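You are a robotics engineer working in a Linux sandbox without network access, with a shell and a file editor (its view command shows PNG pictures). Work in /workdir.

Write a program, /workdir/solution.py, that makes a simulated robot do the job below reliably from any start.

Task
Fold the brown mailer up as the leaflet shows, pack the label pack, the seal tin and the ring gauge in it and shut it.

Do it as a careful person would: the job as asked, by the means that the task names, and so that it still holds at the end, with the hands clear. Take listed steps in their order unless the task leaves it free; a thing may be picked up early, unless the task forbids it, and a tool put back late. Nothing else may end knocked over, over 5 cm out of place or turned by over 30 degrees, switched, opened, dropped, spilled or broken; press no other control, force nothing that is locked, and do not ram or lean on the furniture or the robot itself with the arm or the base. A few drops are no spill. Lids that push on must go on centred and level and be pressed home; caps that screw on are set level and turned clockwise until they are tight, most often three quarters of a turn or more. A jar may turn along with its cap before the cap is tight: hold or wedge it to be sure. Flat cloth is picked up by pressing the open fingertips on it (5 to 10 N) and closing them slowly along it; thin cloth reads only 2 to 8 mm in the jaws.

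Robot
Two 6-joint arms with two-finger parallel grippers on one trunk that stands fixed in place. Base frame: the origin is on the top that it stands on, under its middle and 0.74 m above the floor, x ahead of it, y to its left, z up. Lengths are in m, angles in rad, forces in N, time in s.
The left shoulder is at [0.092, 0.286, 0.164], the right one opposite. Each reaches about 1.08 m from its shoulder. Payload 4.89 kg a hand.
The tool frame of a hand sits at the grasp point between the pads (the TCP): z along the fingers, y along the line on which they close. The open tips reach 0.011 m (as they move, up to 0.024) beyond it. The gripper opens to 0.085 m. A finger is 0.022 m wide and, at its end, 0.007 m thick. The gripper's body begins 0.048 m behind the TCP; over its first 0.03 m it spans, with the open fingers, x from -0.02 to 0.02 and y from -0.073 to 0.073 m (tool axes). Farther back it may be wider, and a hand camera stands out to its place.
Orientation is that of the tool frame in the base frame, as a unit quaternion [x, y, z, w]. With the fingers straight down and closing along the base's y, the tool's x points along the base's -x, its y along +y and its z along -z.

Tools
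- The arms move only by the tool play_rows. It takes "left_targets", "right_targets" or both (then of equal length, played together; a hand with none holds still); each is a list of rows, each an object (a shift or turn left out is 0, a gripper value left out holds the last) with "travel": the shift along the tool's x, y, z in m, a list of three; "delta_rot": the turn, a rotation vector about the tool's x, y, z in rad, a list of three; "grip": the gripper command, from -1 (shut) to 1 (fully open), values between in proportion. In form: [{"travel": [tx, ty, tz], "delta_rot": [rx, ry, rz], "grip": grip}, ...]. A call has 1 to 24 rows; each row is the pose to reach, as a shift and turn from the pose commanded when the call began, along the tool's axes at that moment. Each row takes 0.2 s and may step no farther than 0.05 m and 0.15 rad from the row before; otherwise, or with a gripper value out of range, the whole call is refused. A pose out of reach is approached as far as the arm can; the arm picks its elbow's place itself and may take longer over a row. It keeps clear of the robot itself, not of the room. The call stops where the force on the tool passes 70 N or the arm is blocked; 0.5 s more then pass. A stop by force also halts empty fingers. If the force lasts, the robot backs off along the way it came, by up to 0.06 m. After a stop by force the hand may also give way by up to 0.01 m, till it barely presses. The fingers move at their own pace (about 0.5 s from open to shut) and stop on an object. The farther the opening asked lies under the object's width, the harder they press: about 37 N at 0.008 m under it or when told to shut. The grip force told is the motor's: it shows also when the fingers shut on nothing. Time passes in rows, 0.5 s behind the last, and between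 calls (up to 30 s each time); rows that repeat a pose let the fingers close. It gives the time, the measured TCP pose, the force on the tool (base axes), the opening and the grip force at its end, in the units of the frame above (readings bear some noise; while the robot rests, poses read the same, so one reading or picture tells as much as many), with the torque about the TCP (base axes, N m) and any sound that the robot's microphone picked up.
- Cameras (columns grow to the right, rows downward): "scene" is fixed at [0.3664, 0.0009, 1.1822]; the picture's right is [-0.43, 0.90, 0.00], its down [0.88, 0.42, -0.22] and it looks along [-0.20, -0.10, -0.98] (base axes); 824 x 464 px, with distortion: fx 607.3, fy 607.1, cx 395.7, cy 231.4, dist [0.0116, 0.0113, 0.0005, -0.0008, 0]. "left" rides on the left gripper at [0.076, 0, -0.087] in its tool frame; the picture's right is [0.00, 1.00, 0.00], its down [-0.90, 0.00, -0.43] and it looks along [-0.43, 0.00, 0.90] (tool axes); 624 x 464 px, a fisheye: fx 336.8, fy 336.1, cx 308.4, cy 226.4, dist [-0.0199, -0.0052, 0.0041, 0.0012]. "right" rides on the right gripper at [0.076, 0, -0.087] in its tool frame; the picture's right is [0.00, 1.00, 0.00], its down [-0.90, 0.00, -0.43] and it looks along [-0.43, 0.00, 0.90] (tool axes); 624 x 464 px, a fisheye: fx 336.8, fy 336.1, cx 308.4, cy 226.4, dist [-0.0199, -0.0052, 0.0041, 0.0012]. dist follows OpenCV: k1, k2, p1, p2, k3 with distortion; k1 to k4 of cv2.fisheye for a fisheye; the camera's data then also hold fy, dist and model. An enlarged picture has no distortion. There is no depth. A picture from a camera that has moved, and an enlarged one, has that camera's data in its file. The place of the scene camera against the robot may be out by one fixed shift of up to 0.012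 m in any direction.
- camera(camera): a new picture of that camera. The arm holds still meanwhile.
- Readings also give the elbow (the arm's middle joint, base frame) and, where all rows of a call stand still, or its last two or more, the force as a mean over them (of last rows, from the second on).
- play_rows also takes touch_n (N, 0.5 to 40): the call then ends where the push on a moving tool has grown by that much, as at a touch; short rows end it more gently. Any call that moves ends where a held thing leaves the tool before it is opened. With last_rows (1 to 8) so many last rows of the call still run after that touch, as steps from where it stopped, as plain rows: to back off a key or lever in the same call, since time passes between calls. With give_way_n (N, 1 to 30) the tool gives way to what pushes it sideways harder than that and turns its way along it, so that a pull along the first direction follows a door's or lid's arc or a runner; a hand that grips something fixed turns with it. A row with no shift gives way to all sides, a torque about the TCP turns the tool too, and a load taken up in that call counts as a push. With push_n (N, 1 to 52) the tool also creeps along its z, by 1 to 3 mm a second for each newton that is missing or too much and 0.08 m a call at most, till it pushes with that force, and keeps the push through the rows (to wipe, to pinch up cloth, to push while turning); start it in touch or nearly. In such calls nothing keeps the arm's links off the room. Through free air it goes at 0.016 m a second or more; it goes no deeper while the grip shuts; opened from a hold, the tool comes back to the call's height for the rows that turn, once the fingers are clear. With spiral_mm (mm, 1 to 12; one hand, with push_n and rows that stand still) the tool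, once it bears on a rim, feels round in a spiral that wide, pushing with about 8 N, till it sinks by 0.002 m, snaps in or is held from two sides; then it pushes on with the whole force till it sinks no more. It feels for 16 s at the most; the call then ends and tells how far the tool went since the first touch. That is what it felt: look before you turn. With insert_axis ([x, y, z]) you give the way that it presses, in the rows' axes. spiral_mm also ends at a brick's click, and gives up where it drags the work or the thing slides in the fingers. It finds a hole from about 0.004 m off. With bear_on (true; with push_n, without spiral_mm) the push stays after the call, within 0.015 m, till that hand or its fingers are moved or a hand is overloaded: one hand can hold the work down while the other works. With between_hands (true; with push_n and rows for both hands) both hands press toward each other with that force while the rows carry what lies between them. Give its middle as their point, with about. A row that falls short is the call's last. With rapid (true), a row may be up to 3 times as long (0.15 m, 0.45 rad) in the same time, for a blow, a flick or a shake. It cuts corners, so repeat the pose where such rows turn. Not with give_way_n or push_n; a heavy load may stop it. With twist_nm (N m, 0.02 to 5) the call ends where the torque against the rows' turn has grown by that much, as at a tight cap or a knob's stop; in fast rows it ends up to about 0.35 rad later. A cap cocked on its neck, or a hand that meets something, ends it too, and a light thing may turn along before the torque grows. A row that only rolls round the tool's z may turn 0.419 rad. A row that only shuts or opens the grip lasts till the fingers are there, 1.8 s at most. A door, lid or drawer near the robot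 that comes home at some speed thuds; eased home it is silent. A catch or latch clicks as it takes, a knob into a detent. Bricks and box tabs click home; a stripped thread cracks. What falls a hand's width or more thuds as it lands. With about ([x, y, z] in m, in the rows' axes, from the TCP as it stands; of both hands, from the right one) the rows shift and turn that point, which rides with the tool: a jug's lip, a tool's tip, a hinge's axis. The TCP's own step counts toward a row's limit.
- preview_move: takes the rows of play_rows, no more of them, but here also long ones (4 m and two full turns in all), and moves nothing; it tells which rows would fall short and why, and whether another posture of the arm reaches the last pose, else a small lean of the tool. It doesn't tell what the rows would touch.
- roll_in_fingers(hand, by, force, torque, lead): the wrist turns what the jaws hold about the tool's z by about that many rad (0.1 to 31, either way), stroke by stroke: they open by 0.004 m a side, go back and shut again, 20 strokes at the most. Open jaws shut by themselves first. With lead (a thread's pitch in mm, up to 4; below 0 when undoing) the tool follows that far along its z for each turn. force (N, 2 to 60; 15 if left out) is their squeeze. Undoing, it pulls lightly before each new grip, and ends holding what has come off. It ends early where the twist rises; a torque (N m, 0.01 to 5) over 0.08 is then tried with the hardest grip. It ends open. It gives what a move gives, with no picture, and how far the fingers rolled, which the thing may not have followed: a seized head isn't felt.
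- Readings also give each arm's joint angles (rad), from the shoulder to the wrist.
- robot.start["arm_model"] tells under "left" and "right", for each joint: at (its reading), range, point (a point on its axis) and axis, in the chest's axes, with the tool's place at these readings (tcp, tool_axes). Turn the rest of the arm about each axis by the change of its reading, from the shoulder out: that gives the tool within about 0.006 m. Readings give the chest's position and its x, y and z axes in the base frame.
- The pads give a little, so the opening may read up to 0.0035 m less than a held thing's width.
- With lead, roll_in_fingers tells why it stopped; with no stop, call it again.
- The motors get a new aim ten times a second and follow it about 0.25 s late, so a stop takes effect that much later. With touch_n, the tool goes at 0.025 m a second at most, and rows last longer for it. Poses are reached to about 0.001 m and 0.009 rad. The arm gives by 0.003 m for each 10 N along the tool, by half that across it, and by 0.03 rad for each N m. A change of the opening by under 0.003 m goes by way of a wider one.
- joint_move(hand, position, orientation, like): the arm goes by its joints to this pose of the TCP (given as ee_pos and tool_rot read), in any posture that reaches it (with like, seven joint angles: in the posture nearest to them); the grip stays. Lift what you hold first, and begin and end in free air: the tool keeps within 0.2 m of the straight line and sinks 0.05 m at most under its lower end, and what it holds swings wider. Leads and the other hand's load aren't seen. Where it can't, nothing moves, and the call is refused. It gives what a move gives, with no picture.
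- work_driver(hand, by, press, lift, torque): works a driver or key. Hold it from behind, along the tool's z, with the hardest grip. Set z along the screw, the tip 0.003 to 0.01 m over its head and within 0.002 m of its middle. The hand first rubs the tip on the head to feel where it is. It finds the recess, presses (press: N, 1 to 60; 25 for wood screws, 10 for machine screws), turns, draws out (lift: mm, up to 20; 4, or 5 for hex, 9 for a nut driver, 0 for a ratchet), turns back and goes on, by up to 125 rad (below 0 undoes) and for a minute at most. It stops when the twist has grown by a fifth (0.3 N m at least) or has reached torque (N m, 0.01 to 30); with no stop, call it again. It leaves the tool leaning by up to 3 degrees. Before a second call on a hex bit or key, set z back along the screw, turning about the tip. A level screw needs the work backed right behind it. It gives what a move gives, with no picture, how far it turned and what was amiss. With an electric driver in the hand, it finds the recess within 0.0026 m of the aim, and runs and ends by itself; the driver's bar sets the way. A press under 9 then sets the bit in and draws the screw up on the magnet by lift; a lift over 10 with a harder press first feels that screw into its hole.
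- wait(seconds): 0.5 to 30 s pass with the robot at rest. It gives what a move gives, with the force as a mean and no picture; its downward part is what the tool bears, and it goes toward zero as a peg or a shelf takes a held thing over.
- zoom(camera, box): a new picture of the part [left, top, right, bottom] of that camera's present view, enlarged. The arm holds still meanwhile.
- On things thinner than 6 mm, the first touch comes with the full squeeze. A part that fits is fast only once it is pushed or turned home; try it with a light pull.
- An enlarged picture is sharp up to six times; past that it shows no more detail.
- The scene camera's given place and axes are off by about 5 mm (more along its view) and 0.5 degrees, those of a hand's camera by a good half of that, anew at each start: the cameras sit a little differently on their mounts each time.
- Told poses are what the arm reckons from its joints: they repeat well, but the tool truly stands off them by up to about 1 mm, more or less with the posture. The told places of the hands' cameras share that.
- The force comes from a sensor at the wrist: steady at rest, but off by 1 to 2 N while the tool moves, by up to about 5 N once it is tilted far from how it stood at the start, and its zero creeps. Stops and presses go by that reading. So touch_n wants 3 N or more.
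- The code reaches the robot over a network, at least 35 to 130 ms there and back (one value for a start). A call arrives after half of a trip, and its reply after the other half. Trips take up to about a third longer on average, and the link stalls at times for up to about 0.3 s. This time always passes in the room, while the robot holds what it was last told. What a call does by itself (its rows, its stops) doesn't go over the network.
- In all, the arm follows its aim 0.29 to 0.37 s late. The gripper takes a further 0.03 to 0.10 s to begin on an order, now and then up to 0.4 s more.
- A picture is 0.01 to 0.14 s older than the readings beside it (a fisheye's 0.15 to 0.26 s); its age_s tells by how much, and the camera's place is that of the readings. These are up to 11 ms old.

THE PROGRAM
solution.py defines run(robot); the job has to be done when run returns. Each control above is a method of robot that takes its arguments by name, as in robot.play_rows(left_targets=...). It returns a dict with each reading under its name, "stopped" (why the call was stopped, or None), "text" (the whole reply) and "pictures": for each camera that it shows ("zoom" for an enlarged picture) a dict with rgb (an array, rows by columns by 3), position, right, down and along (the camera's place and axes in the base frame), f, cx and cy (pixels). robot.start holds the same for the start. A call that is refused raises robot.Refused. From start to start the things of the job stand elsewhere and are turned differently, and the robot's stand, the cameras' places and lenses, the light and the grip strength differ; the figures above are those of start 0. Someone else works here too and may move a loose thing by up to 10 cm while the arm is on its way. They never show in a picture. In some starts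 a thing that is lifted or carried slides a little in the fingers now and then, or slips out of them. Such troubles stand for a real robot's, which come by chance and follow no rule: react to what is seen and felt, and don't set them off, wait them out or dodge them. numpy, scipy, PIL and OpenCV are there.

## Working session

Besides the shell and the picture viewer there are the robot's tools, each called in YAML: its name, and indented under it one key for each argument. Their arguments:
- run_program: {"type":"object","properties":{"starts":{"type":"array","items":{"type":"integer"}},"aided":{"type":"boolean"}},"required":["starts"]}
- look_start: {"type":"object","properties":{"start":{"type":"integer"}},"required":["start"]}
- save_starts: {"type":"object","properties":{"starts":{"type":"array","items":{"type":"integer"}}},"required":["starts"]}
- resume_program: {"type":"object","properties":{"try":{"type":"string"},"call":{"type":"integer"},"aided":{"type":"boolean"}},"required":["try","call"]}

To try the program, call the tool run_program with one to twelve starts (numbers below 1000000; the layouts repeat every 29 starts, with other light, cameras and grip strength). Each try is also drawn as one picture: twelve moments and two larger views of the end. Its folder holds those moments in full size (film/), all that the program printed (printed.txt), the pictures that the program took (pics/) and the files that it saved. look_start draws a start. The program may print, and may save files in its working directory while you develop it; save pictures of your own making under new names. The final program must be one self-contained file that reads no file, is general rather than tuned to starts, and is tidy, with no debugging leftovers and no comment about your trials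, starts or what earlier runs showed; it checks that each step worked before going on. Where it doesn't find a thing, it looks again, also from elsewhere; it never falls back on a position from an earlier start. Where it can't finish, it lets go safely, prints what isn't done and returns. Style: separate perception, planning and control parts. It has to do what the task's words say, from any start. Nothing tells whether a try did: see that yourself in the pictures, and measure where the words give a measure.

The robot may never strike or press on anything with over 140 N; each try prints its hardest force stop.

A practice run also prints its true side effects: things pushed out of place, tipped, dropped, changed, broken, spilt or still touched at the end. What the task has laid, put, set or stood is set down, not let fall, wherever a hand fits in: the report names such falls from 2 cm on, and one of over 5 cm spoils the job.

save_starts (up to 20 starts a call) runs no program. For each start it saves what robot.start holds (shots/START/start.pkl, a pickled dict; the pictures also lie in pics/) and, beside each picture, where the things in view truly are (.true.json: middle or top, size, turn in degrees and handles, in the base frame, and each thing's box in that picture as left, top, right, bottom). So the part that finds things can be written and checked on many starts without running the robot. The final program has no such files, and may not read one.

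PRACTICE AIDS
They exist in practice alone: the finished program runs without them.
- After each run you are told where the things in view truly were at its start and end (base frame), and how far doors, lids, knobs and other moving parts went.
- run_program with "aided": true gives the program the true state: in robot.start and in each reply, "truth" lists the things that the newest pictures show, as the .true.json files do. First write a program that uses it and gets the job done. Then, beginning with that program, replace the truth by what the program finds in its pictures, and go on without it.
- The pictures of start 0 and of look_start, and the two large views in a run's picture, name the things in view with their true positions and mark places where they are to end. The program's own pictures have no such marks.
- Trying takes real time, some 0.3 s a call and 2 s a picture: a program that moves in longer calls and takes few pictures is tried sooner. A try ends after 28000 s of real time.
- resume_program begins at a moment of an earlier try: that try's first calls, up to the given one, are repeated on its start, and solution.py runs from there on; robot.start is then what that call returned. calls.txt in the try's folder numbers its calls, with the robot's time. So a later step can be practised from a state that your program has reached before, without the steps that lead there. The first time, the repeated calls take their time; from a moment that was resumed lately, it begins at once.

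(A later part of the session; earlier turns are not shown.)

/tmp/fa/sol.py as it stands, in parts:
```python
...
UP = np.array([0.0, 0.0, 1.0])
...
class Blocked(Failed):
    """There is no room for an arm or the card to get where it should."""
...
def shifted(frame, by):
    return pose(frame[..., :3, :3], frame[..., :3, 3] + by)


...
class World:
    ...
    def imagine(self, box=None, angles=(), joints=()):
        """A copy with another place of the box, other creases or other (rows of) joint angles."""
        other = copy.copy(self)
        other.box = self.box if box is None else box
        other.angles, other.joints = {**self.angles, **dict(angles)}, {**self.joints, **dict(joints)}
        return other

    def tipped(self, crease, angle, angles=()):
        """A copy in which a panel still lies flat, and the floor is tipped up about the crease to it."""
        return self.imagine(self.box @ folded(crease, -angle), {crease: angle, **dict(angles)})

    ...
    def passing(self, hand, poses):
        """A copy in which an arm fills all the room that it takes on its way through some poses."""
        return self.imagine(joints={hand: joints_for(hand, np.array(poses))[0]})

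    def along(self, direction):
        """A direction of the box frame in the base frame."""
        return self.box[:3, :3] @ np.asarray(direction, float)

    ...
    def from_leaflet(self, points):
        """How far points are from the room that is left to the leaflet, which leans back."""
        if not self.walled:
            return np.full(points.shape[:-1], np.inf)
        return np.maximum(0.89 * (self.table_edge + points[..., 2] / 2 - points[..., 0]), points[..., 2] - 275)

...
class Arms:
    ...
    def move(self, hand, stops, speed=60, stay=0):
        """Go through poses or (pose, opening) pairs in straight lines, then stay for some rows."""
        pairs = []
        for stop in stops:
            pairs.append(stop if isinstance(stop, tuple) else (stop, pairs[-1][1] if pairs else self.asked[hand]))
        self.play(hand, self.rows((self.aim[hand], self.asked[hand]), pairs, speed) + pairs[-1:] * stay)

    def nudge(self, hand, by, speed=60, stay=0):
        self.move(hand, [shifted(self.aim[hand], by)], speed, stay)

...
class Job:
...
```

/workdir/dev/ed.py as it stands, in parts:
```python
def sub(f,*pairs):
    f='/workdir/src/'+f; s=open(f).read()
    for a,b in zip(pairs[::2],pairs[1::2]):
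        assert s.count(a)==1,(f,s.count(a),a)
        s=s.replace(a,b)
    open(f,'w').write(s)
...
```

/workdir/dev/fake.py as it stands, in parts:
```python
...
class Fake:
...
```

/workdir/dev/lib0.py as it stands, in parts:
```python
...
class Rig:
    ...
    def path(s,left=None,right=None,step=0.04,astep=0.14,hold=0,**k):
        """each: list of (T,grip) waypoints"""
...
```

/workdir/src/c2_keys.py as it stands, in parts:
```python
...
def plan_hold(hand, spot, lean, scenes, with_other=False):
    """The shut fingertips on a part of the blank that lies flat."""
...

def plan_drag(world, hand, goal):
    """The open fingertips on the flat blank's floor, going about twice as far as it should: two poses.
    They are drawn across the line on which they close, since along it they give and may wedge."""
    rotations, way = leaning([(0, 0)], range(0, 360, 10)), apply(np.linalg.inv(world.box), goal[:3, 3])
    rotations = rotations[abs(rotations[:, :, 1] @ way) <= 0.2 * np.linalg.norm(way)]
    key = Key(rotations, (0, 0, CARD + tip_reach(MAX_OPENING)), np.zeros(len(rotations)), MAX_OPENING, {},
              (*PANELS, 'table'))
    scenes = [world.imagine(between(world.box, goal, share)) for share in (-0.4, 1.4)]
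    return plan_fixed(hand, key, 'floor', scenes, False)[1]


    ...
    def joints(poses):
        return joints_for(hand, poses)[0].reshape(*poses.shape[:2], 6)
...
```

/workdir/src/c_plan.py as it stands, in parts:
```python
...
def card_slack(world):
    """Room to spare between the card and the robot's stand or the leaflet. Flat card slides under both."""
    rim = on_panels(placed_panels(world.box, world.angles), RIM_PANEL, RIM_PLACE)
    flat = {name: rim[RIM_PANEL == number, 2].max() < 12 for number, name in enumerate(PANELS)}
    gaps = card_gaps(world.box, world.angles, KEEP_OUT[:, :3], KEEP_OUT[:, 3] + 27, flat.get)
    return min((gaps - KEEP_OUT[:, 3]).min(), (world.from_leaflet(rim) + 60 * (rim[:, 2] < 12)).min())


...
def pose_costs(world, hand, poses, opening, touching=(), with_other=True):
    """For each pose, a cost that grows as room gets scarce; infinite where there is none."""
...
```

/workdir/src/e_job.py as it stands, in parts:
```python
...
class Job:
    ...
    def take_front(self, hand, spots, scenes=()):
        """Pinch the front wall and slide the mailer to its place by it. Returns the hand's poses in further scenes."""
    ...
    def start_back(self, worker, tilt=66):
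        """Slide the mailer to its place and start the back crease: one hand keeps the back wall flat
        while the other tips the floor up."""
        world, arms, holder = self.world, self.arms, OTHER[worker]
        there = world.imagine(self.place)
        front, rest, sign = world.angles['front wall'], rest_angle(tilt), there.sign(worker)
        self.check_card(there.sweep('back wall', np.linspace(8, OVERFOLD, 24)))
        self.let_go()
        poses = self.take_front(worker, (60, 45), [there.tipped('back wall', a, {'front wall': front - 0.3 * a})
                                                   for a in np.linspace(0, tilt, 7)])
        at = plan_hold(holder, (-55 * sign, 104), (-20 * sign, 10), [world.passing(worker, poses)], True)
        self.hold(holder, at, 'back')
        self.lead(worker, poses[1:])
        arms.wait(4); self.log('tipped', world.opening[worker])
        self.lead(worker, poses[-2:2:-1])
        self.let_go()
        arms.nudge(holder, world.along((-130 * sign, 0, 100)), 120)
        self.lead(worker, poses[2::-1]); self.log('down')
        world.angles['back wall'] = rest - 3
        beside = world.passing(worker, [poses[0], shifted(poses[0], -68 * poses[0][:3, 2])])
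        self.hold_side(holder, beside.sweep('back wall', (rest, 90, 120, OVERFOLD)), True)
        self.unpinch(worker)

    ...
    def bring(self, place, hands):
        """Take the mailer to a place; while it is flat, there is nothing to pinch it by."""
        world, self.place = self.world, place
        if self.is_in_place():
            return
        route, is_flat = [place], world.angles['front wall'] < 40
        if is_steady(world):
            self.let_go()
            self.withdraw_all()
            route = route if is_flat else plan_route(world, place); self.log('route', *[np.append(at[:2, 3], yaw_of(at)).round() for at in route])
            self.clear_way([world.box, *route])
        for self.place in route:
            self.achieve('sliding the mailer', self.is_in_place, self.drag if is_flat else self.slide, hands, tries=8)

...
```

View /workdir/view/a.png

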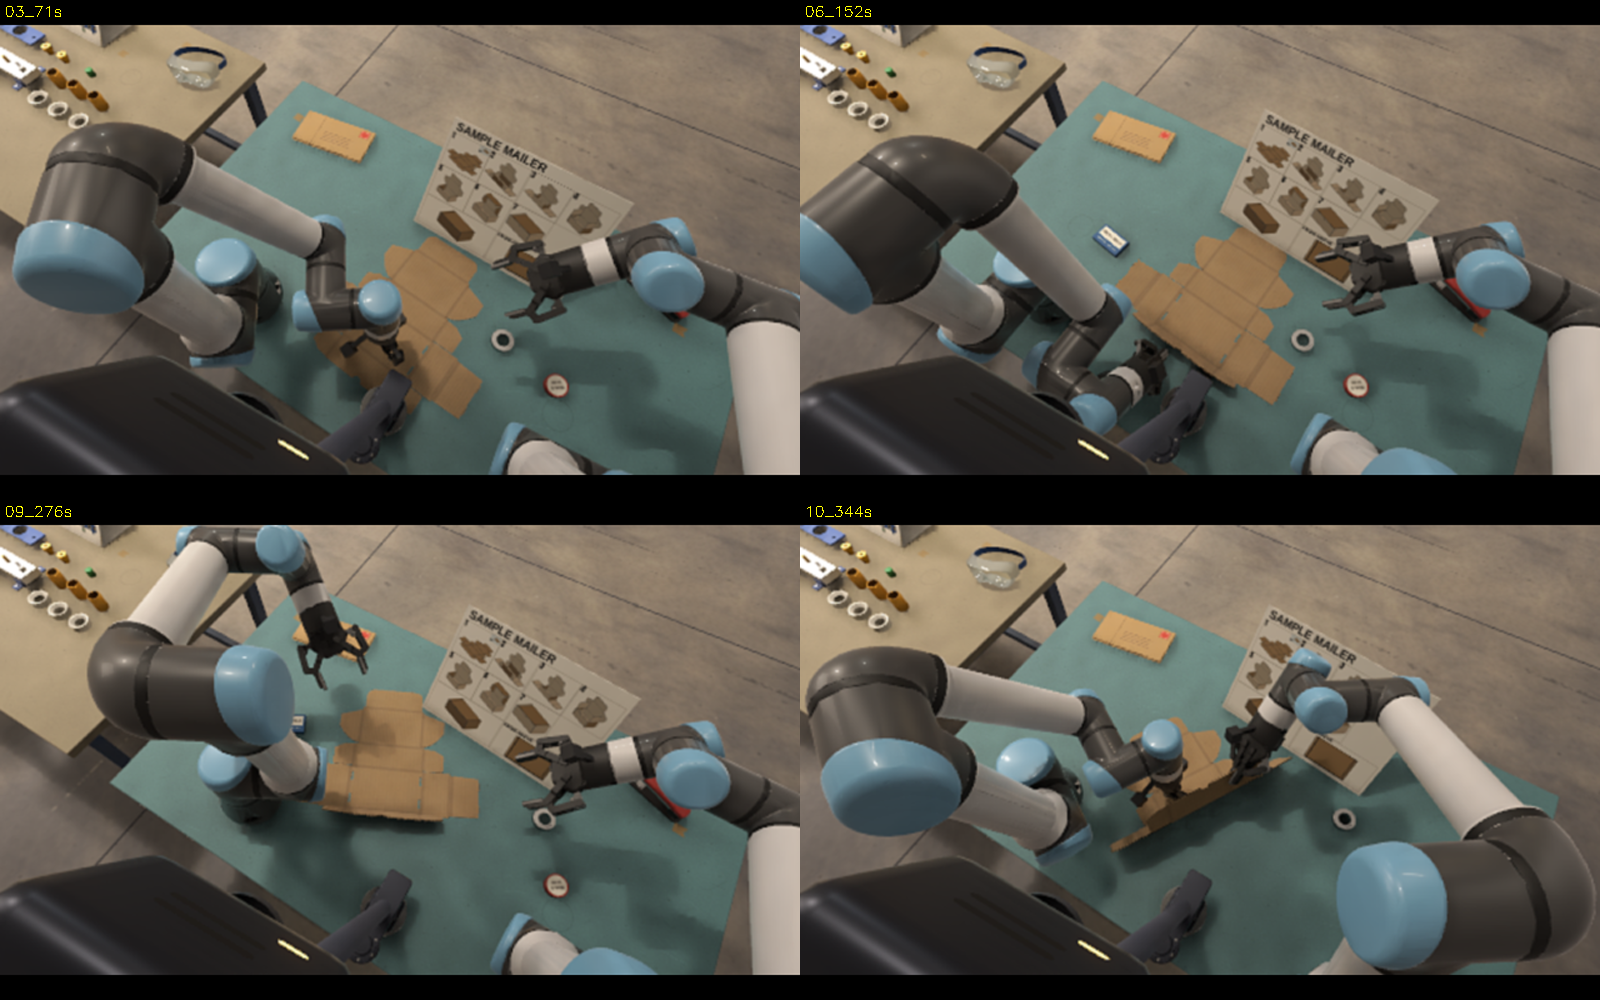

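```bash
cd /workdir; cat dev/fake.py; cat dev/R; cat dev/ed.py
```

```text
"""kinematic stand-in for the robot, to try the planning offline"""
import pickle, json, time, sys
def load_solution():
    g={}; exec(compile(open(__import__('os').environ.get('SOL','/workdir/solution.py')).read(),'solution.py','exec'),g); return g
class Fake:
    class Refused(Exception): pass
    def __init__(s,g,start,box=None):
        import numpy as np
        s.g=g; s.np=np; d=pickle.load(open(f'/workdir/shots/{start}/start.pkl','rb')); T={}
        sys.path.insert(0,'/workdir/dev'); import layouts; T=layouts.truth(start)
        T={k:v for k,v in T.items() if not k.startswith('brown mailer ')}
        if box: T['brown mailer'].update(centre=[box[0]/1000,box[1]/1000,.002],yaw=box[2])
        d['truth']=list(T.values()); s.start=d; s.state={k:v for k,v in d.items() if k!='pictures'}; s.state['text']=''; s.state['stopped']=None
        s.cmd={h:g['pose'](g['Rotation'].from_quat(d[h+'_tool_rot']).as_matrix(),1000*np.array(d[h+'_ee_pos'])) for h in g['HANDS']}
        s.trace=[]
        g['Arms'].press=lambda *a,**k:0.0
    def pinch(s,h):
        import inspect
        names=[f.function for f in inspect.stack(0)]
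        if 'drive_home' in names and 'unpinch' not in names: s.state['text']='click click'
        return ('pinch' in names or 'lead' in names or 'start_back' in names) and 'travel' not in names
    def put(s,h,T):
        g=s.g; s.cmd[h]=T; q,room=g['joints_for'](h,T)
        if room[0]<0: print('   FAKE: out of range',h,q)
        s.state.update({h+'_ee_pos':(T[:3,3]/1000).tolist(),h+'_tool_rot':g['Rotation'].from_matrix(T[:3,:3]).as_quat().tolist(),h+'_joint angles':s.np.insert(q[0],2,0).tolist()})
    def play_rows(s,**k):
        s.state['text']=''
        g=s.g; np=s.np
        for h in g['HANDS']:
            rows=k.get(h+'_targets')
            if rows:
                C=s.cmd[h]; prev=C
                for r in rows:
                    T=C@g['pose'](g['Rotation'].from_rotvec(r['delta_rot']).as_matrix(),1000*np.array(r['travel']))
                    d,a=g['apart'](prev,T); assert d<50 and a<0.15,(d,a); prev=T
                s.put(h,T); w=(rows[-1]['grip']+1)/2*0.085; was=s.state[h+'_grip_width']; s.state[h+'_grip_width']=0.052 if w==0 and (was==0.052 or 0.0645<was<0.0665 and T[2,3]<75) else (0.0095 if s.state.update() or s.pinch(h) and s.state["text"] else 0.003) if w==0 and s.pinch(h) else w; s.state['time']+=0.2*len(rows)+0.7
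        return dict(s.state)
    def joint_move(s,hand,position,orientation,like=None):
        s.put(hand,s.g['pose'](s.g['Rotation'].from_quat(orientation).as_matrix(),1000*s.np.array(position))); return dict(s.state)
    def wait(s,seconds): s.state['text']=''; s.state['time']+=seconds; return dict(s.state)
    def zoom(s,**k): return dict(s.state)
    def camera(s,**k): return dict(s.state,pictures=s.start['pictures'])
if __name__=='__main__':
    g=load_solution(); t=time.time()
    box=[float(v) for v in sys.argv[2].split(',')] if len(sys.argv)>2 else None
    import os; g['FAKE']=True; g['WHY']=bool(os.environ.get('WHY'))
    F=Fake(g,int(sys.argv[1]),box); g['run'](F); import resource; print('MB',resource.getrusage(resource.RUSAGE_SELF).ru_maxrss//1024,'cpu',round(time.time()-t,1),'sim',round(F.state['time']))
#!/bin/bash
# R try N [tail] : build with the saved states up to step N of that try
cd /workdir; dev/B $3; f=$(find runs/$1* -name "states.pkl" | head -1)
python3 -c "
import pickle,base64;d=pickle.load(open('$f','rb'))[$2:$2+1];print('call',d[-1]['call']);open('solution.py','a').write('STATE = %r\n'%base64.b64encode(pickle.dumps(d)).decode())"
def sub(f,*pairs):
    f='/workdir/src/'+f; s=open(f).read()
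    for a,b in zip(pairs[::2],pairs[1::2]):
        assert s.count(a)==1,(f,s.count(a),a)
        s=s.replace(a,b)
    open(f,'w').write(s)
def cut(f,a,b,new):
    f='/workdir/src/'+f; s=open(f).read(); i=s.index(a); j=s.index(b,i) if b else len(s); open(f,'w').write(s[:i]+new+s[j:])
```

```bash
cd /workdir; python3 - <<'E'
import sys; sys.path.insert(0,'dev')
from ed import *
sub('c2_keys.py',"def plan_drag(", '''def plan_retreat(hand, at, ways, scenes):
    """The end of the first of some straight ways from a pose, on which a hand has room in all the scenes."""
    for way in ways:
        poses = np.array([shifted(at, share * way) for share in (0.25, 0.5, 0.75, 1)])
        if all(np.isfinite(pose_costs(scene, hand, poses[-1:] if number else poses, 0)).all()
               for number, scene in enumerate(scenes)):
            return poses[-1]
    raise Blocked(f'the {hand} hand could not get away')


def plan_drag(''')
sub('e_job.py',"""        poses = self.take_front(worker, (60, 45), [there.tipped('back wall', a, {'front wall': front - 0.3 * a})
                                                   for a in np.linspace(0, tilt, 7)])
        at = plan_hold(holder, (-55 * sign, 104), (-20 * sign, 10), [world.passing(worker, poses)], True)
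""","""        scenes = [there.tipped('back wall', a, {'front wall': front - 0.3 * a}) for a in np.linspace(0, tilt, 7)]
        poses = self.take_front(worker, (60, 45), scenes)
        at = plan_hold(holder, (-55 * sign, 104), (-20 * sign, 10), [world.passing(worker, poses)], True)
        ways = [world.along((-x * sign, y, z)) for x, y, z in ((130, 0, 100), (90, 0, 130), (90, 60, 130), (0, 50, 170))]
        away = plan_retreat(holder, shifted(at, 16 * UP), ways, [
            scenes[3].passing(worker, poses[3:4]), world.imagine(angles={'back wall': rest}).passing(worker, poses[:4])])
""","""        arms.nudge(holder, world.along((-130 * sign, 0, 100)), 120)
""","""        arms.move(holder, [away], 120)
""")
sub('c_plan.py',"+ 60 * (rim[:, 2] < 12)","+ 45 * (rim[:, 2] < 12)",
 '''Flat card slides under both."""''','''
    Flat card slides under the stand, and may nudge the leaflet."""''')
s=open('dev/fake.py').read()
s=s.replace("""    F=Fake(g""","""    import inspect, numpy as np
    play=g['Arms'].play
    def audit(arms,hand,rows):
        w=arms.world; T=np.array([r[0] for r in rows]); q,room=g['joints_for'](hand,T); p=g['arm_points'](hand,q); o=max(r[1] for r in rows)
        a,b,r=mine=g['arm_capsules'](p,0); i,j=g['OWN_PAIRS']; O=g['OTHER'][hand]
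        sp=g['hand_spheres'](min(r_[1] for r_ in rows)); c=sp[:,:3]@np.stack([p['x'],p['y'],p['z']],1)+p['tcp'][:,None]
        k=dict(own=(g['segment_gaps'](a[:,i],b[:,i],a[:,j],b[:,j])-r[i]-r[j]).min()-42,mast=g['capsule_gap'](mine,g['MAST']).min()-8,
          other=g['capsule_gap'](mine,g['arm_capsules'](g['arm_points'](O,w.joints[O]))).min()-15,limit=100*room.min(),
          foot=(np.maximum(np.hypot(c[...,0]-60,abs(c[...,1])-420)-103,c[...,2]-164)-sp[:,3]).min(),
          leaflet=min((w.from_leaflet(c)-sp[:,3]).min(),w.from_leaflet(p['wrist2']).min()-45,w.from_leaflet(p['wrist3']).min()-45))
        bad={n:round(float(v)) for n,v in k.items() if v<0}
        if bad: print('AUDIT',hand,bad,[f.function for f in inspect.stack(0)[1:5]])
        play(arms,hand,rows)
    g['Arms'].play=audit
    F=Fake(g""")
open('dev/fake.py','w').write(s)
E
dev/B; (timeout 500 python3 -u dev/fake.py 14 > /tmp/f14.txt 2>&1 & timeout 500 sh -c 'for s in 0 24 22 10; do echo S $s; python3 -u dev/fake.py $s; done' > /tmp/f0.txt 2>&1; wait); cut -c1-170 /tmp/f14.txt; grep -v '^==' /tmp/f0.txt | cut -c1-170
```

```text
== 0 folding the front wall 20
folding the front wall: the card has no room
folding the front wall: the card has no room
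station [ 170. -160.] -95 right
route [ 170. -160.  -95.]
== 1 moving the seal tin aside 24
== 2 moving the ring gauge aside 38
== 3 sliding the mailer 52
== 4 folding the back wall 121
folding the back wall: the card has no room
folding the back wall: the card has no room
station [ 170. -120.] -150 left
route [ 170. -160. -120.] [ 170. -120. -150.]
== 5 sliding the mailer 125
== 6 sliding the mailer 138
== 7 folding the back wall 167
route [210. -80. 180.] [243.   0.  90.]
== 8 sliding the mailer 177
== 9 sliding the mailer 188
== 10 folding the front wall 198
== 11 folding the right back ear 209
folding the right back ear: the left hand finds no way
folding the right back ear: the left hand finds no way
station [270. -20.] 90 left
route [270. -20.  90.]
== 12 sliding the mailer 213
== 13 folding the right front ear 231
== 14 folding the left back ear 237
== 15 folding the left front ear 248
== 16 folding the right outer wall 258
== 17 locking the right outer wall 275
== 18 folding the left outer wall 296
== 19 locking the left outer wall 311
== 20 packing the label pack 332
== 21 packing the seal tin 352
== 22 packing the ring gauge 371
== 23 folding the right lid wing 387
== 24 folding the left lid wing 402
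== 25 folding the tuck flap 417
== 26 shutting the lid 434
The mailer is folded, packed and shut.
BRIEF 3:stmx5 3:ftfwx3 6:ftbwx3 12:ftrbex3 last 26 shutting the lid
MB 169 cpu 203.6 sim 1018
S 0
The mailer is folded, packed and shut.
BRIEF last 19 shutting the lid
MB 165 cpu 57.4 sim 768
S 24
The mailer is folded, packed and shut.
BRIEF last 20 shutting the lid
MB 179 cpu 51.9 sim 815
S 22
The mailer is folded, packed and shut.
BRIEF last 19 shutting the lid
MB 166 cpu 55.3 sim 788
S 10
The mailer is folded, packed and shut.
BRIEF last 20 shutting the lid
MB 179 cpu 59.6 sim 788
```

```bash
cd /workdir; python3 - <<'E'
import sys; sys.path.insert(0,'dev')
from ed import *
sub('e_job.py',"else self.slide, hands, tries=8)","else self.slide, hands, tries=12)")
E
cat > /tmp/tail.py <<'E'
_pr=plan_retreat
def plan_retreat(hand,at,ways,scenes):
    r=_pr(hand,at,ways,scenes); print('RETREAT',hand,[i for i,w in enumerate(ways) if np.allclose(r[:3,3]-at[:3,3],w)]); return r
STOP=('folding the right back ear','folding the left back ear')
E
dev/B /tmp/tail.py; dev/FA 0 1 3 7 10 15 16 20 22 24 26 9 >/dev/null; grep -H -E 'RETREAT|AUDIT|station|could not' /tmp/fa/{0,1,3,7,10,15,16,20,22,24,26,9}.txt
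```

```text
/tmp/fa/0.txt:RETREAT left [0]
/tmp/fa/1.txt:RETREAT left [0]
/tmp/fa/3.txt:RETREAT left [0]
/tmp/fa/7.txt:RETREAT right [0]
/tmp/fa/10.txt:RETREAT left [0]
/tmp/fa/15.txt:RETREAT left [0]
/tmp/fa/16.txt:RETREAT left [0]
/tmp/fa/20.txt:RETREAT right [3]
/tmp/fa/20.txt:station [ 162. -120.] -150 left
/tmp/fa/20.txt:RETREAT right [3]
/tmp/fa/22.txt:RETREAT right [0]
/tmp/fa/24.txt:RETREAT right [0]
/tmp/fa/26.txt:RETREAT left [0]
/tmp/fa/9.txt:RETREAT left [0]
```

```bash
cd /workdir; cat > /tmp/tail.py <<'E'
_ears=Job.fold_ears
def _e(job,hands):
    if job.world.table_edge<300: raise SystemExit
    _ears(job,hands)
Job.fold_ears=_e
E
dev/B /tmp/tail.py
```

```text
(no output)
```

run_program:
  starts: [72,101,78]
  aided: true

```text
start 72: the program ran to its end; ended at 888 s after 526 calls; force stops 0; side effects: none; picture: runs/054_start72/film.png
truly, at the start (base frame, m): brown mailer middle [0.146, 0.078, 0.002], turned -95.0 degrees; label pack middle [0.26, 0.385, 0.008], turned -99.0 degrees; brown mailer inside top [0.15, 0.077, 0.003], turned -95.0 degrees; seal tin middle [0.251, -0.303, 0.008], turned 126.0 degrees; ring gauge middle [0.281, -0.157, 0.008], turned -21.0 degrees; leaflet middle [0.544, -0.027, 0.133], turned -92.0 degrees; bundle of envelopes middle [0.58, 0.53, 0.007], turned -82.0 degrees; brown mailer tuck flap middle [0.408, 0.053, 0.002], turned to -0.0 degrees (shut 90.0, open 0.0); brown mailer right lid wing middle [0.313, -0.045, 0.002], turned to 0.0 degrees (shut 90.0, open 0.0); stapler arm middle [0.58, -0.431, 0.041], turned to -0.0 degrees (shut 0.0, open 9.0); brown mailer lid middle [0.323, 0.061, 0.002], turned to -0.0 degrees (shut 90.0, open 0.0)
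truly, at the end (base frame, m): brown mailer middle [0.171, -0.122, 0.002], turned -31.0 degrees; label pack middle [0.26, 0.385, 0.008], turned -99.0 degrees; brown mailer inside top [0.173, -0.118, 0.003], turned -31.0 degrees; seal tin middle [0.329, -0.44, 0.008], turned 96.0 degrees; ring gauge middle [0.36, -0.541, 0.008], turned -96.0 degrees; brown mailer right front ear middle [0.232, -0.243, 0.03], turned to 0.2 degrees (shut 90.0, open 0.0); brown mailer tuck flap middle [0.307, 0.104, 0.002], turned to -0.1 degrees (shut 90.0, open 0.0); brown mailer lid middle [0.263, 0.031, 0.002], turned to 0.0 degrees (shut 90.0, open 0.0); brown mailer right inner wall middle [0.342, -0.225, 0.002], turned to 0.0 degrees (shut 90.0, open 0.0); brown mailer right wall top middle [0.311, -0.206, 0.002], turned to 0.0 degrees (shut 90.0, open 0.0); brown mailer right outer wall middle [0.28, -0.187, 0.002], turned to 0.0 degrees (shut 90.0, open 0.0); brown mailer right lid wing middle [0.355, -0.024, 0.002], turned to 0.0 degrees (shut 90.0, open 0.0); brown mailer left lid wing middle [0.172, 0.086, 0.002], turned to 1.0 degrees (shut 90.0, open 0.0); brown mailer back wall middle [0.217, -0.044, 0.002], turned to -0.0 degrees (shut 90.0, open 0.0); brown mailer front wall middle [0.133, -0.184, 0.03], turned to 60.5 degrees (shut 90.0, open 0.0); brown mailer right back ear middle [0.315, -0.105, 0.002], turned to 0.3 degrees (shut 90.0, open 0.0)
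truly, parts that move: brown mailer tuck flap turns from 90 (shut) to 0 (open) degrees: -0 at the start, -0.1 to -0 on the way, -0.1 at the end; brown mailer right lid wing turns from 90 (shut) to 0 (open) degrees: 0 at the start, 0 to 0 on the way, 0 at the end; stapler arm turns from 0 (shut) to 9 (open) degrees: -0 at the start, -0 to -0 on the way, -0 at the end; brown mailer lid turns from 90 (shut) to 0 (open) degrees: -0 at the start, -0 to 0.1 on the way, 0 at the end; brown mailer left inner wall turns from 90 (shut) to 0 (open) degrees: 0 at the start, 0 to 0.1 on the way, 0.1 at the end; brown mailer left lid wing turns from 90 (shut) to 0 (open) degrees: 0 at the start, 0 to 1 on the way, 1 at the end; brown mailer left back ear turns from 90 (shut) to 0 (open) degrees: 0 at the start, 0 to 1.1 on the way, 1.1 at the end; brown mailer left wall top turns from 90 (shut) to 0 (open) degrees: 0 at the start, 0 to 0.1 on the way, 0.1 at the end
.  0.3] 0.1 0.98
sliding the mailer: the left hand has no room at the front wall
  see track [0.  0.3] 0.1 0.98
522 885s after F [-1,-1,0] [-1,-1,3] 
folding the back wall: sliding the mailer did not work
  see track [0.  0.3] 0.0 0.97 bw 0/-0 fw 60/60
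526 888s after F [-1,-1,0] [-1,-1,2] 
Giving up: folding the back wall did not work. Not done: fold the mailer up; pack the label pack; pack the seal tin; pack the ring gauge; shut the mailer
                                                                                                                                                                                                                                                                                                                                                                                                                                                                                                                                                                                                                                                                                                                                                                                                                                                                                                                                                                                                                                                                                                                                                                                                                                                                                                                                                                                                                                                                                                                                                                                                                                                                                                                                                                                                                                                                                                                                                                            
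MB 265 cpu 92
BRIEF 3:stmx7 4:stmx2 4:ftfwx4 6:stmx2 7:stmx12 8:stmx0 9:stmx12 10:stmx0 11:stmx12 12:stmx0 13:stmx12 13:ftbwx6 last 13 sliding the mailer

start 101: the program ran to its end; ended at 1937 s after 882 calls; force stops 0; side effects: none; picture: runs/054_start101/film.png
truly, at the start (base frame, m): brown mailer middle [0.146, 0.078, 0.002], turned -95.0 degrees; label pack middle [0.26, 0.385, 0.008], turned -99.0 degrees; brown mailer inside top [0.15, 0.077, 0.003], turned -95.0 degrees; seal tin middle [0.25, -0.303, 0.008], turned 126.0 degrees; ring gauge middle [0.281, -0.157, 0.008], turned -21.0 degrees; leaflet middle [0.544, -0.027, 0.133], turned -92.0 degrees; bundle of envelopes middle [0.58, 0.53, 0.007], turned -82.0 degrees; stapler arm middle [0.579, -0.431, 0.041], turned to -0.0 degrees (shut 0.0, open 9.0); stapler middle [0.58, -0.43, 0.016], turned -110.0 degrees; brown mailer right lid wing middle [0.313, -0.046, 0.002], turned to 0.0 degrees (shut 90.0, open 0.0); brown mailer tuck flap middle [0.408, 0.053, 0.002], turned to -0.0 degrees (shut 90.0, open 0.0); brown mailer lid middle [0.323, 0.061, 0.002], turned to -0.0 degrees (shut 90.0, open 0.0); brown mailer right back ear middle [0.223, -0.045, 0.002], turned to 0.0 degrees (shut 90.0, open 0.0); brown mailer left lid wing middle [0.334, 0.167, 0.002], turned to 0.0 degrees (shut 90.0, open 0.0)
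truly, at the end (base frame, m): brown mailer middle [0.247, 0.0, 0.002], turned 90.0 degrees; brown mailer right wall top middle [0.247, 0.09, 0.069], turned to 81.2 degrees (shut 90.0, open 0.0); brown mailer right front ear middle [0.279, 0.09, 0.034], turned to 89.8 degrees (shut 90.0, open 0.0); brown mailer right outer wall middle [0.247, 0.094, 0.035], turned to 89.7 degrees (shut 90.0, open 0.0); brown mailer right inner wall middle [0.247, 0.086, 0.037], turned to 98.2 degrees (shut 90.0, open 0.0); brown mailer left wall top middle [0.246, -0.09, 0.069], turned to 80.7 degrees (shut 90.0, open 0.0); brown mailer lid middle [0.246, 0.0, 0.066], turned to 91.2 degrees (shut 90.0, open 0.0); brown mailer front wall middle [0.304, 0.0, 0.035], turned to 88.4 degrees (shut 90.0, open 0.0); brown mailer tuck flap middle [0.301, 0.0, 0.034], turned to 88.4 degrees (shut 90.0, open 0.0); brown mailer left lid wing middle [0.245, -0.081, 0.042], turned to 92.9 degrees (shut 90.0, open 0.0); brown mailer left outer wall middle [0.246, -0.093, 0.035], turned to 89.7 degrees (shut 90.0, open 0.0); brown mailer left inner wall middle [0.246, -0.086, 0.037], turned to 98.6 degrees (shut 90.0, open 0.0); brown mailer back wall middle [0.191, 0.0, 0.035], turned to 91.1 degrees (shut 90.0, open 0.0); leaflet middle [0.56, -0.028, 0.133], turned -89.0 degrees; stapler arm middle [0.579, -0.431, 0.041], turned to -0.0 degrees (shut 0.0, open 9.0); stapler middle [0.58, -0.43, 0.016], turned -110.0 degrees
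truly, parts that move: stapler arm turns from 0 (shut) to 9 (open) degrees: -0 at the start, -0 to -0 on the way, -0 at the end; brown mailer right lid wing turns from 90 (shut) to 0 (open) degrees: 0 at the start, 0 to 152.9 on the way, 90.7 at the end; brown mailer tuck flap turns from 90 (shut) to 0 (open) degrees: -0 at the start, -5.4 to 126.2 on the way, 88.4 at the end; brown mailer lid turns from 90 (shut) to 0 (open) degrees: -0 at the start, -11.9 to 91.3 on the way, 91.2 at the end; brown mailer right back ear turns from 90 (shut) to 0 (open) degrees: 0 at the start, -6.6 to 158.1 on the way, 89.9 at the end; brown mailer left lid wing turns from 90 (shut) to 0 (open) degrees: 0 at the start, -5.7 to 156.5 on the way, 92.9 at the end; brown mailer left inner wall turns from 90 (shut) to 0 (open) degrees: 0 at the start, 0 to 110.6 on the way, 98.6 at the end; brown mailer left back ear turns from 90 (shut) to 0 (open) degrees: 0 at the start, -6.6 to 156.6 on the way, 89.5 at the end
] [-2,0,-3] tf=60
== 29 shutting the lid 854
863 1882s astride F [2,4,25] [-1,-2,-1] lid=7 tf=75
864 1886s 36 F [2,3,24] [-1,0,1] lid=31 tf=91
865 1889s swung F [2,3,24] [-1,-1,0] lid=46 tf=126
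866 1891s entered F [2,3,24] [-1,-2,2] lid=65 tf=117
867 1894s home F [2,3,24] [-1,-2,1] lid=91 tf=88
  see track [-0.1 -0.2] 0.0 0.95 lid 80/91 tf 93/88
  see sees_shut True
882 1937s after F [2,0,-1] [-2,0,-3] bw=91
The mailer is folded, packed and shut.
                                                                                                                                                                                                                                                                                                                                                                                                                                                                                                                                                                                                                                                                                                                                                                                                                                                                                                                                                                                                                                                                                                                                                                                                                                                                                                                                                                                                                                                                                                                                                                                                                                                                                                                                                                                                                                                                                                                                                                            
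MB 232 cpu 186
BRIEF 3:stmx12 4:stmx2 4:ftfwx4 6:stmx2 7:stmx8 7:ftbwx3 8:ftbwx2 14:ftlbex4 17:ftrbex3 23:ptlpx2 28:fttfx2 last 29 shutting the lid

start 78: the program ran to its end; ended at 410 s after 170 calls; force stops 0; side effects: sample mailer left inner is still touched; picture: runs/054_start78/film.png
truly, at the start (base frame, m): brown mailer middle [0.07, -0.179, 0.002], turned 112.0 degrees; label pack middle [0.152, -0.615, 0.008], turned -109.0 degrees; brown mailer inside top [0.067, -0.181, 0.003], turned 112.0 degrees; seal tin middle [0.058, 0.228, 0.008], turned 30.0 degrees; ring gauge middle [0.063, 0.136, 0.008], turned 57.0 degrees; brown mailer left inner wall middle [0.144, -0.365, 0.002], turned to 0.0 degrees (shut 90.0, open 0.0); brown mailer front wall middle [0.154, -0.146, 0.002], turned to -0.0 degrees (shut 90.0, open 0.0)
truly, at the end (base frame, m): brown mailer middle [0.222, 0.001, 0.002], turned 91.0 degrees; label pack middle [0.152, -0.615, 0.008], turned -109.0 degrees; brown mailer inside top [0.218, 0.001, 0.003], turned 91.0 degrees; seal tin middle [0.058, 0.228, 0.008], turned 30.0 degrees; ring gauge middle [0.063, 0.136, 0.008], turned 57.0 degrees; brown mailer left inner wall middle [0.224, -0.199, 0.001], turned to 1.1 degrees (shut 90.0, open 0.0); brown mailer left wall top middle [0.223, -0.163, 0.001], turned to -1.0 degrees (shut 90.0, open 0.0); brown mailer left outer wall middle [0.223, -0.126, 0.002], turned to -0.0 degrees (shut 90.0, open 0.0); brown mailer left back ear middle [0.16, -0.114, 0.033], turned to -0.7 degrees (shut 90.0, open 0.0); brown mailer left front ear middle [0.283, -0.113, 0.033], turned to -1.0 degrees (shut 90.0, open 0.0); brown mailer left lid wing middle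 [0.144, -0.106, 0.121], turned to 1.3 degrees (shut 90.0, open 0.0); brown mailer back wall middle [0.159, 0.001, 0.035], turned to 78.7 degrees (shut 90.0, open 0.0); brown mailer front wall middle [0.282, 0.002, 0.035], turned to 84.3 degrees (shut 90.0, open 0.0); brown mailer lid middle [0.142, 0.001, 0.121], turned to 0.8 degrees (shut 90.0, open 0.0); brown mailer right front ear middle [0.281, 0.117, 0.033], turned to -1.1 degrees (shut 90.0, open 0.0); brown mailer right lid wing middle [0.141, 0.107, 0.121], turned to -1.1 degrees (shut 90.0, open 0.0)
truly, parts that move: brown mailer left inner wall turns from 90 (shut) to 0 (open) degrees: 0 at the start, 0 to 1.1 on the way, 1.1 at the end; brown mailer front wall turns from 90 (shut) to 0 (open) degrees: -0 at the start, -0 to 141.5 on the way, 84.3 at the end; brown mailer left front ear turns from 90 (shut) to 0 (open) degrees: -0 at the start, -10.5 to -0 on the way, -1 at the end; brown mailer left wall top turns from 90 (shut) to 0 (open) degrees: 0 at the start, -1 to 0 on the way, -1 at the end; brown mailer left outer wall turns from 90 (shut) to 0 (open) degrees: -0 at the start, -0.9 to 0.6 on the way, -0 at the end; brown mailer right front ear turns from 90 (shut) to 0 (open) degrees: -0 at the start, -10.5 to -0 on the way, -1.1 at the end; brown mailer right outer wall turns from 90 (shut) to 0 (open) degrees: -0 at the start, -0 to 2.5 on the way, 0.2 at the end; brown mailer right wall top turns from 90 (shut) to 0 (open) degrees: 0 at the start, -0.9 to 0 on the way, -0.6 at the end
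0.] F [0,2,0] [0,1,0] 
== 5 sliding the mailer 128
132 322s slid F [1,1,0] [-1,0,0] bw=78
  see track [-0.7  0.4] -0.2 0.76
141 341s after F [-2,0,0] [3,2,0]  box [1 0 3] 0 3
== 6 sliding the mailer 141
145 353s slid F [-1,0,1] [1,3,1] fw=58 bw=80 box [1 0 2] -1 1
  see track [ 0.2 -1.1] 0.0 0.94
153 366s after F [-2,-1,0] [0,1,1] 
== 7 folding the front wall 153
166 402s over F [0,-1,8] [-1,8,30] fw=142 lfe=-10 rfe=-10 box [0 2 2] 1 0
  see track [ 0.2 -1.3] -0.0 0.93 fw 85/84
170 410s after F [-2,-1,0] [0,7,29] fw=84 lfe=-1 rfe=-1
                                                                                                                                                                                                                                                                                                                                                                                                                                                                                                                                                                                                                                                                                                                                                                                                                                                                                                                                                                                                                                                                                                                                                                                                                                                                                                                                                                                                                                                                                                                                                                                                                                                                                                                                                                                                                                                                                                                                     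                                       
MB 208 cpu 141
BRIEF 3:ftbwx3 last 7 folding the front wall
```

```bash
cd /workdir; cut -c1-150 runs/054_start72/printed.txt | grep -v '^ *$' | grep -v -E 'see |after|pressed' | uniq -c | head -75; echo; cut -c1-150 runs/054_start101/printed.txt | grep -E 'station|route|dragged|^[a-z]|slid|==|#' | grep -v 'held thing' | uniq -c | head -110
```

```text
      1 28 50s places [245.   0.] F [1,-1,0] [1,-2,3] 
      1 == 0 folding the front wall 28
      2 folding the front wall: the card has no room
      1 36 62s station [ 170. -140.] -95 right F [1,-1,0] [1,-1,3] 
      1 36 62s route [ 170. -140.  -95.] F [1,-1,0] [1,-1,3] 
      1 == 1 moving the seal tin aside 36
      1 41 75s grip right 51.5 F [0,-1,0] [1,0,0] 
      1 47 86s felt F [0,-1,0] [1,0,3] 
      1 == 2 moving the ring gauge aside 57
      1 62 110s grip right 52.8 F [0,-1,0] [1,0,0] 
      1 69 123s felt F [0,-1,0] [0,0,3] 
      1 == 3 sliding the mailer 78
      1 83 150s dragged F [0,-1,1] [-3,-1,9]  box [67 16  2] 2 0
      1   # 84 play_rows stopped in row 3 (right hand): the held thing left the tool; the commanded pose is now the measured one
      1 98 179s dragged F [-5,-2,11] [2,-2,3]  box [62  5  2] 2 0
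      1 111 205s dragged F [0,0,0] [-3,-1,10]  box [50  3  2] 1 0
      1   # 112 play_rows stopped in row 3 (right hand): the held thing left the tool; the commanded pose is now the measured one
      1 125 234s dragged F [-4,0,9] [1,1,0]  box [43  5  2] 0 0
      1 136 257s dragged F [0,0,0] [6,-2,12]  box [-4  0  2] -1 0
      1 148 279s dragged F [2,-3,13] [1,0,-1] 
      1 160 301s dragged F [0,-1,0] [4,-2,14] 
      1 folding the front wall: the card has no room
      1 172 315s station [ 170. -180.] -91 right F [0,-1,0] [1,-2,2] 
      1 172 315s route [ 170. -180.  -91.] F [0,-1,0] [1,-2,2] 
      1 == 4 sliding the mailer 172
      1 sliding the mailer: the right hand has no room at the floor
      1 182 337s dragged F [-5,-1,11] [1,0,0]  box [46  3  2] 2 0
      1 203 378s table -1.3 F [-7,-3,27] [2,0,3] 
      1 206 384s edge 5.2 F [-5,0,26] [3,-13,2] 
      1 207 385s start F [-5,1,26] [4,-10,0] fw=27 box [1 3 2] 0 0
      1 208 386s drop F [-5,0,26] [1,1,-1] fw=7 box [1 3 2] 0 0
      1 209 388s edge 5.2 F [-4,1,26] [1,-11,1]  box [1 3 2] 0 0
      1 210 391s lifted F [-4,2,26] [3,-18,3] fw=51 rfe=-7 box [2 4 2] 0 0
      1 == 5 folding the back wall 219
      2 folding the back wall: the card has no room
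      1 227 419s station [ 190. -180.] -15 right F [0,-1,0] [0,-2,3] 
      1 227 419s route [ 170. -120.  -30.] [ 190. -180.  -15.] F [0,-1,0] [0,-2,3] 
      1 == 6 sliding the mailer 227
      1 sliding the mailer: the right hand has no room at the front wall
      1 237 450s slid F [-1,0,0] [-1,-1,0]  box [ 2 -1  3] -1 1
      1 == 7 sliding the mailer 246
      1 sliding the mailer: the right hand has no room at the front wall
      1   # 254 play_rows left hand out of reach, approached as far as the arm can: row 9 (row 9: the arm would meet the other arm; short by 0.007 m and 0.052
      1   # 256 play_rows left hand out of reach, approached as far as the arm can: row 1 (row 1: the arm would meet the other arm; short by 0.006 m and 0.052
      1 sliding the mailer: the left arm fell short of its way
      1 sliding the mailer: the right hand has no room at the front wall
      1   # 274 play_rows left hand out of reach, approached as far as the arm can: row 8 (row 8: the arm would meet the other arm; short by 0.006 m and 0.035
      1   # 276 play_rows left hand out of reach, approached as far as the arm can: row 1 (row 1: the arm would meet the other arm; short by 0.005 m and 0.035
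      1 sliding the mailer: the left arm fell short of its way
      1 sliding the mailer: the right hand has no room at the front wall
      1   # 294 play_rows left hand out of reach, approached as far as the arm can: row 8 (row 8: the arm would meet the other arm; short by 0.006 m and 0.035
      1   # 296 play_rows left hand out of reach, approached as far as the arm can: row 1 (row 1: the arm would meet the other arm; short by 0.005 m and 0.035
      1 sliding the mailer: the left arm fell short of its way
      1 sliding the mailer: the right hand has no room at the front wall
      1   # 314 play_rows left hand out of reach, approached as far as the arm can: row 8 (row 8: the arm would meet the other arm; short by 0.006 m and 0.035
      1   # 316 play_rows left hand out of reach, approached as far as the arm can: row 1 (row 1: the arm would meet the other arm; short by 0.006 m and 0.035
      1 sliding the mailer: the left arm fell short of its way
      1 sliding the mailer: the right hand has no room at the front wall
      1   # 334 play_rows left hand out of reach, approached as far as the arm can: row 8 (row 8: the arm would meet the other arm; short by 0.006 m and 0.035
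      1   # 336 play_rows left hand out of reach, approached as far as the arm can: row 1 (row 1: the arm would meet the other arm; short by 0.006 m and 0.035
      1 sliding the mailer: the left arm fell short of its way
      1 sliding the mailer: the right hand has no room at the front wall
      1   # 354 play_rows left hand out of reach, approached as far as the arm can: row 8 (row 8: the arm would meet the other arm; short by 0.005 m and 0.035
      1   # 356 play_rows left hand out of reach, approached as far as the arm can: row 1 (row 1: the arm would meet the other arm; short by 0.005 m and 0.035
      1 sliding the mailer: the left arm fell short of its way
      1 folding the back wall: sliding the mailer did not work
      1 370 755s station [ 190. -180.] -15 right F [-1,-1,0] [-1,-2,3] 
      1 370 755s route [ 170. -120.  -30.] [ 190. -180.  -15.] F [-1,-1,0] [-1,-2,3] 
      1 == 8 sliding the mailer 370
      1 == 9 sliding the mailer 370
      1 sliding the mailer: the right hand has no room at the front wall
      1 sliding the mailer: the left hand has no room at the front wall
      1 sliding the mailer: the right hand has no room at the front wall
      1 sliding the mailer: the left hand has no room at the front wall
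      1 sliding the mailer: the right hand has no room at the front wall

      1 == 0 folding the front wall 28
      2 folding the front wall: the card has no room
      1 36 60s station [ 170. -140.] -95 right F [-2,-2,-1] [1,0,-1] 
      1 36 60s route [ 170. -140.  -95.] F [-2,-2,-1] [1,0,-1] 
      1 == 1 moving the seal tin aside 36
      1 == 2 moving the ring gauge aside 55
      1 == 3 sliding the mailer 75
      1 81 141s dragged F [-3,-2,-2] [-3,-1,8]  box [65 15  2] 2 0
      1 96 169s dragged F [-4,-1,9] [2,-1,-1]  box [57  2  2] 4 0
      1 110 195s dragged F [-3,-1,-2] [-1,-2,17]  box [48 -1  1] 3 0
      1 124 220s dragged F [-4,0,9] [2,-1,-1]  box [43  1  2] -2 0
      1 135 238s dragged F [-3,-1,-1] [2,-2,13] 
      1 148 258s dragged F [-3,-4,12] [2,-1,-1] 
      1 161 278s dragged F [-3,-1,-1] [0,-1,10] 
      1 174 297s dragged F [-1,-4,11] [2,-1,-1] 
      1 187 317s dragged F [-3,-1,-1] [2,-2,13] 
      1 200 336s dragged F [-2,-4,12] [2,0,-1] 
      1 213 356s dragged F [-3,-1,-1] [2,-2,12] 
      1 226 375s dragged F [-2,-3,12] [2,-1,-2] 
      1 folding the front wall: sliding the mailer did not work
      1 238 387s station [ 170. -180.] -89 right F [-3,-1,-1] [2,0,-1]  box [ 0 -2  2] 0 0
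      1 238 387s route [ 170. -180.  -89.] F [-3,-1,-1] [2,0,-1]  box [ 0 -2  2] 0 0
      1 == 4 sliding the mailer 238
      1 sliding the mailer: the right hand has no room at the floor
      1 248 408s dragged F [-4,0,9] [-1,1,-1]  box [47 -1  2] 2 0
      1 == 5 folding the back wall 287
      2 folding the back wall: the card has no room
      1 295 488s station [ 190. -180.] -15 right F [-3,-1,-1] [2,0,-1] 
      1 295 488s route [ 170. -120.  -30.] [ 190. -180.  -15.] F [-3,-1,-1] [2,0,-1] 
      1 == 6 sliding the mailer 295
      1 sliding the mailer: the right hand has no room at the front wall
      1 305 532s slid F [-1,0,3] [1,0,-1] 
      1 == 7 sliding the mailer 314
      1 sliding the mailer: the right hand has no room at the front wall
      1   # 323 play_rows left hand out of reach, approached as far as the arm can: row 1 (row 1: the arm would meet the other arm; short by 0.015 m and 0.0 r
      1 sliding the mailer: the left arm fell short of its way
      1 sliding the mailer: the right hand has no room at the front wall
      1   # 342 play_rows left hand out of reach, approached as far as the arm can: row 1 (row 1: the arm would meet the other arm; short by 0.015 m and 0.0 r
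      1 sliding the mailer: the left arm fell short of its way
      1 sliding the mailer: the right hand has no room at the front wall
      1   # 361 play_rows left hand out of reach, approached as far as the arm can: row 1 (row 1: the arm would meet the other arm; short by 0.015 m and 0.0 r
      1 sliding the mailer: the left arm fell short of its way
      1 sliding the mailer: the right hand has no room at the front wall
      1 382 711s slid F [-3,0,4] [1,1,-1] fw=62
      1 396 741s slid F [-2,2,0] [0,-1,-1] 
      1 == 8 folding the back wall 418
      1 folding the back wall: the right hand has no room at pose 1 of 15
      1 448 883s route [ 210. -120.    0.] [241.   0.  90.] F [-2,2,0] [0,-2,-1]  box [-2  0  2] 0 0
      1 == 9 sliding the mailer 448
      1 452 894s slid F [-1,2,0] [-1,-1,-1] fw=60 bw=77 box [-2  1  2] 0 0
      1 == 10 sliding the mailer 460
      1 465 923s slid F [0,-1,0] [2,0,0] bw=75
      1 == 11 folding the front wall 473
      1 == 12 folding the left back ear 492
      2 folding the left back ear: the right hand has no room at pose 6 of 20
      1 496 986s station [270.   0.] 90 right F [0,6,29] [-2,0,-2] 
      1 498 996s route [270.   0.  90.] F [2,1,0] [-2,0,-1] 
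      1 == 13 sliding the mailer 498
      1 503 1008s slid F [2,2,-1] [1,0,-1] bw=74
      1 folding the left back ear: the right hand finds no way
      1 517 1041s station [270.   0.] 105 right F [1,9,33] [-2,0,-2]  box [0 2 2] 0 0
      1 519 1054s route [270.   0. 105.] F [2,2,-1] [-2,0,-1] 
      1 == 14 sliding the mailer 519
      1 524 1066s slid F [2,1,0] [0,-1,-1] 
      1 == 15 folding the left front ear 543
      1 == 16 folding the right back ear 550
      1 folding the right back ear: the left hand has no room at pose 7 of 20
      1 folding the right back ear: the left hand has no room at pose 6 of 20
      1 560 1166s station [270.   0.] 90 left F [3,2,-1] [0,7,27] 
      1 562 1180s route [270.   0.  90.] F [3,1,-1] [-1,1,-1] 
      1 == 17 sliding the mailer 562
      1 566 1191s slid F [0,1,1] [-2,1,-2] 
      1 == 18 folding the right front ear 586
      1 == 19 folding the left outer wall 599
      1 605 1300s slid F [0,1,1] [0,-1,-1]  box [0 1 2] 0 1
      1 == 20 locking the left outer wall 618
      1   # 633 play_rows heard: click, click
      1 == 21 folding the right outer wall 645
      1 650 1411s slid F [-1,0,0] [0,0,-2]  box [ 0 -1  4] 0 2
      1 == 22 locking the right outer wall 662
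      1   # 677 play_rows heard: click, click
      1 == 23 packing the label pack 689
      1 a thing slipped out of the right hand
      1 == 24 packing the seal tin 739
      1 == 25 packing the ring gauge 765
      1 == 26 folding the right lid wing 793
      1 == 27 folding the left lid wing 810
      1 == 28 folding the tuck flap 827
      1 folding the tuck flap: the right hand has no room at the tuck flap
      1 == 29 shutting the lid 854
```

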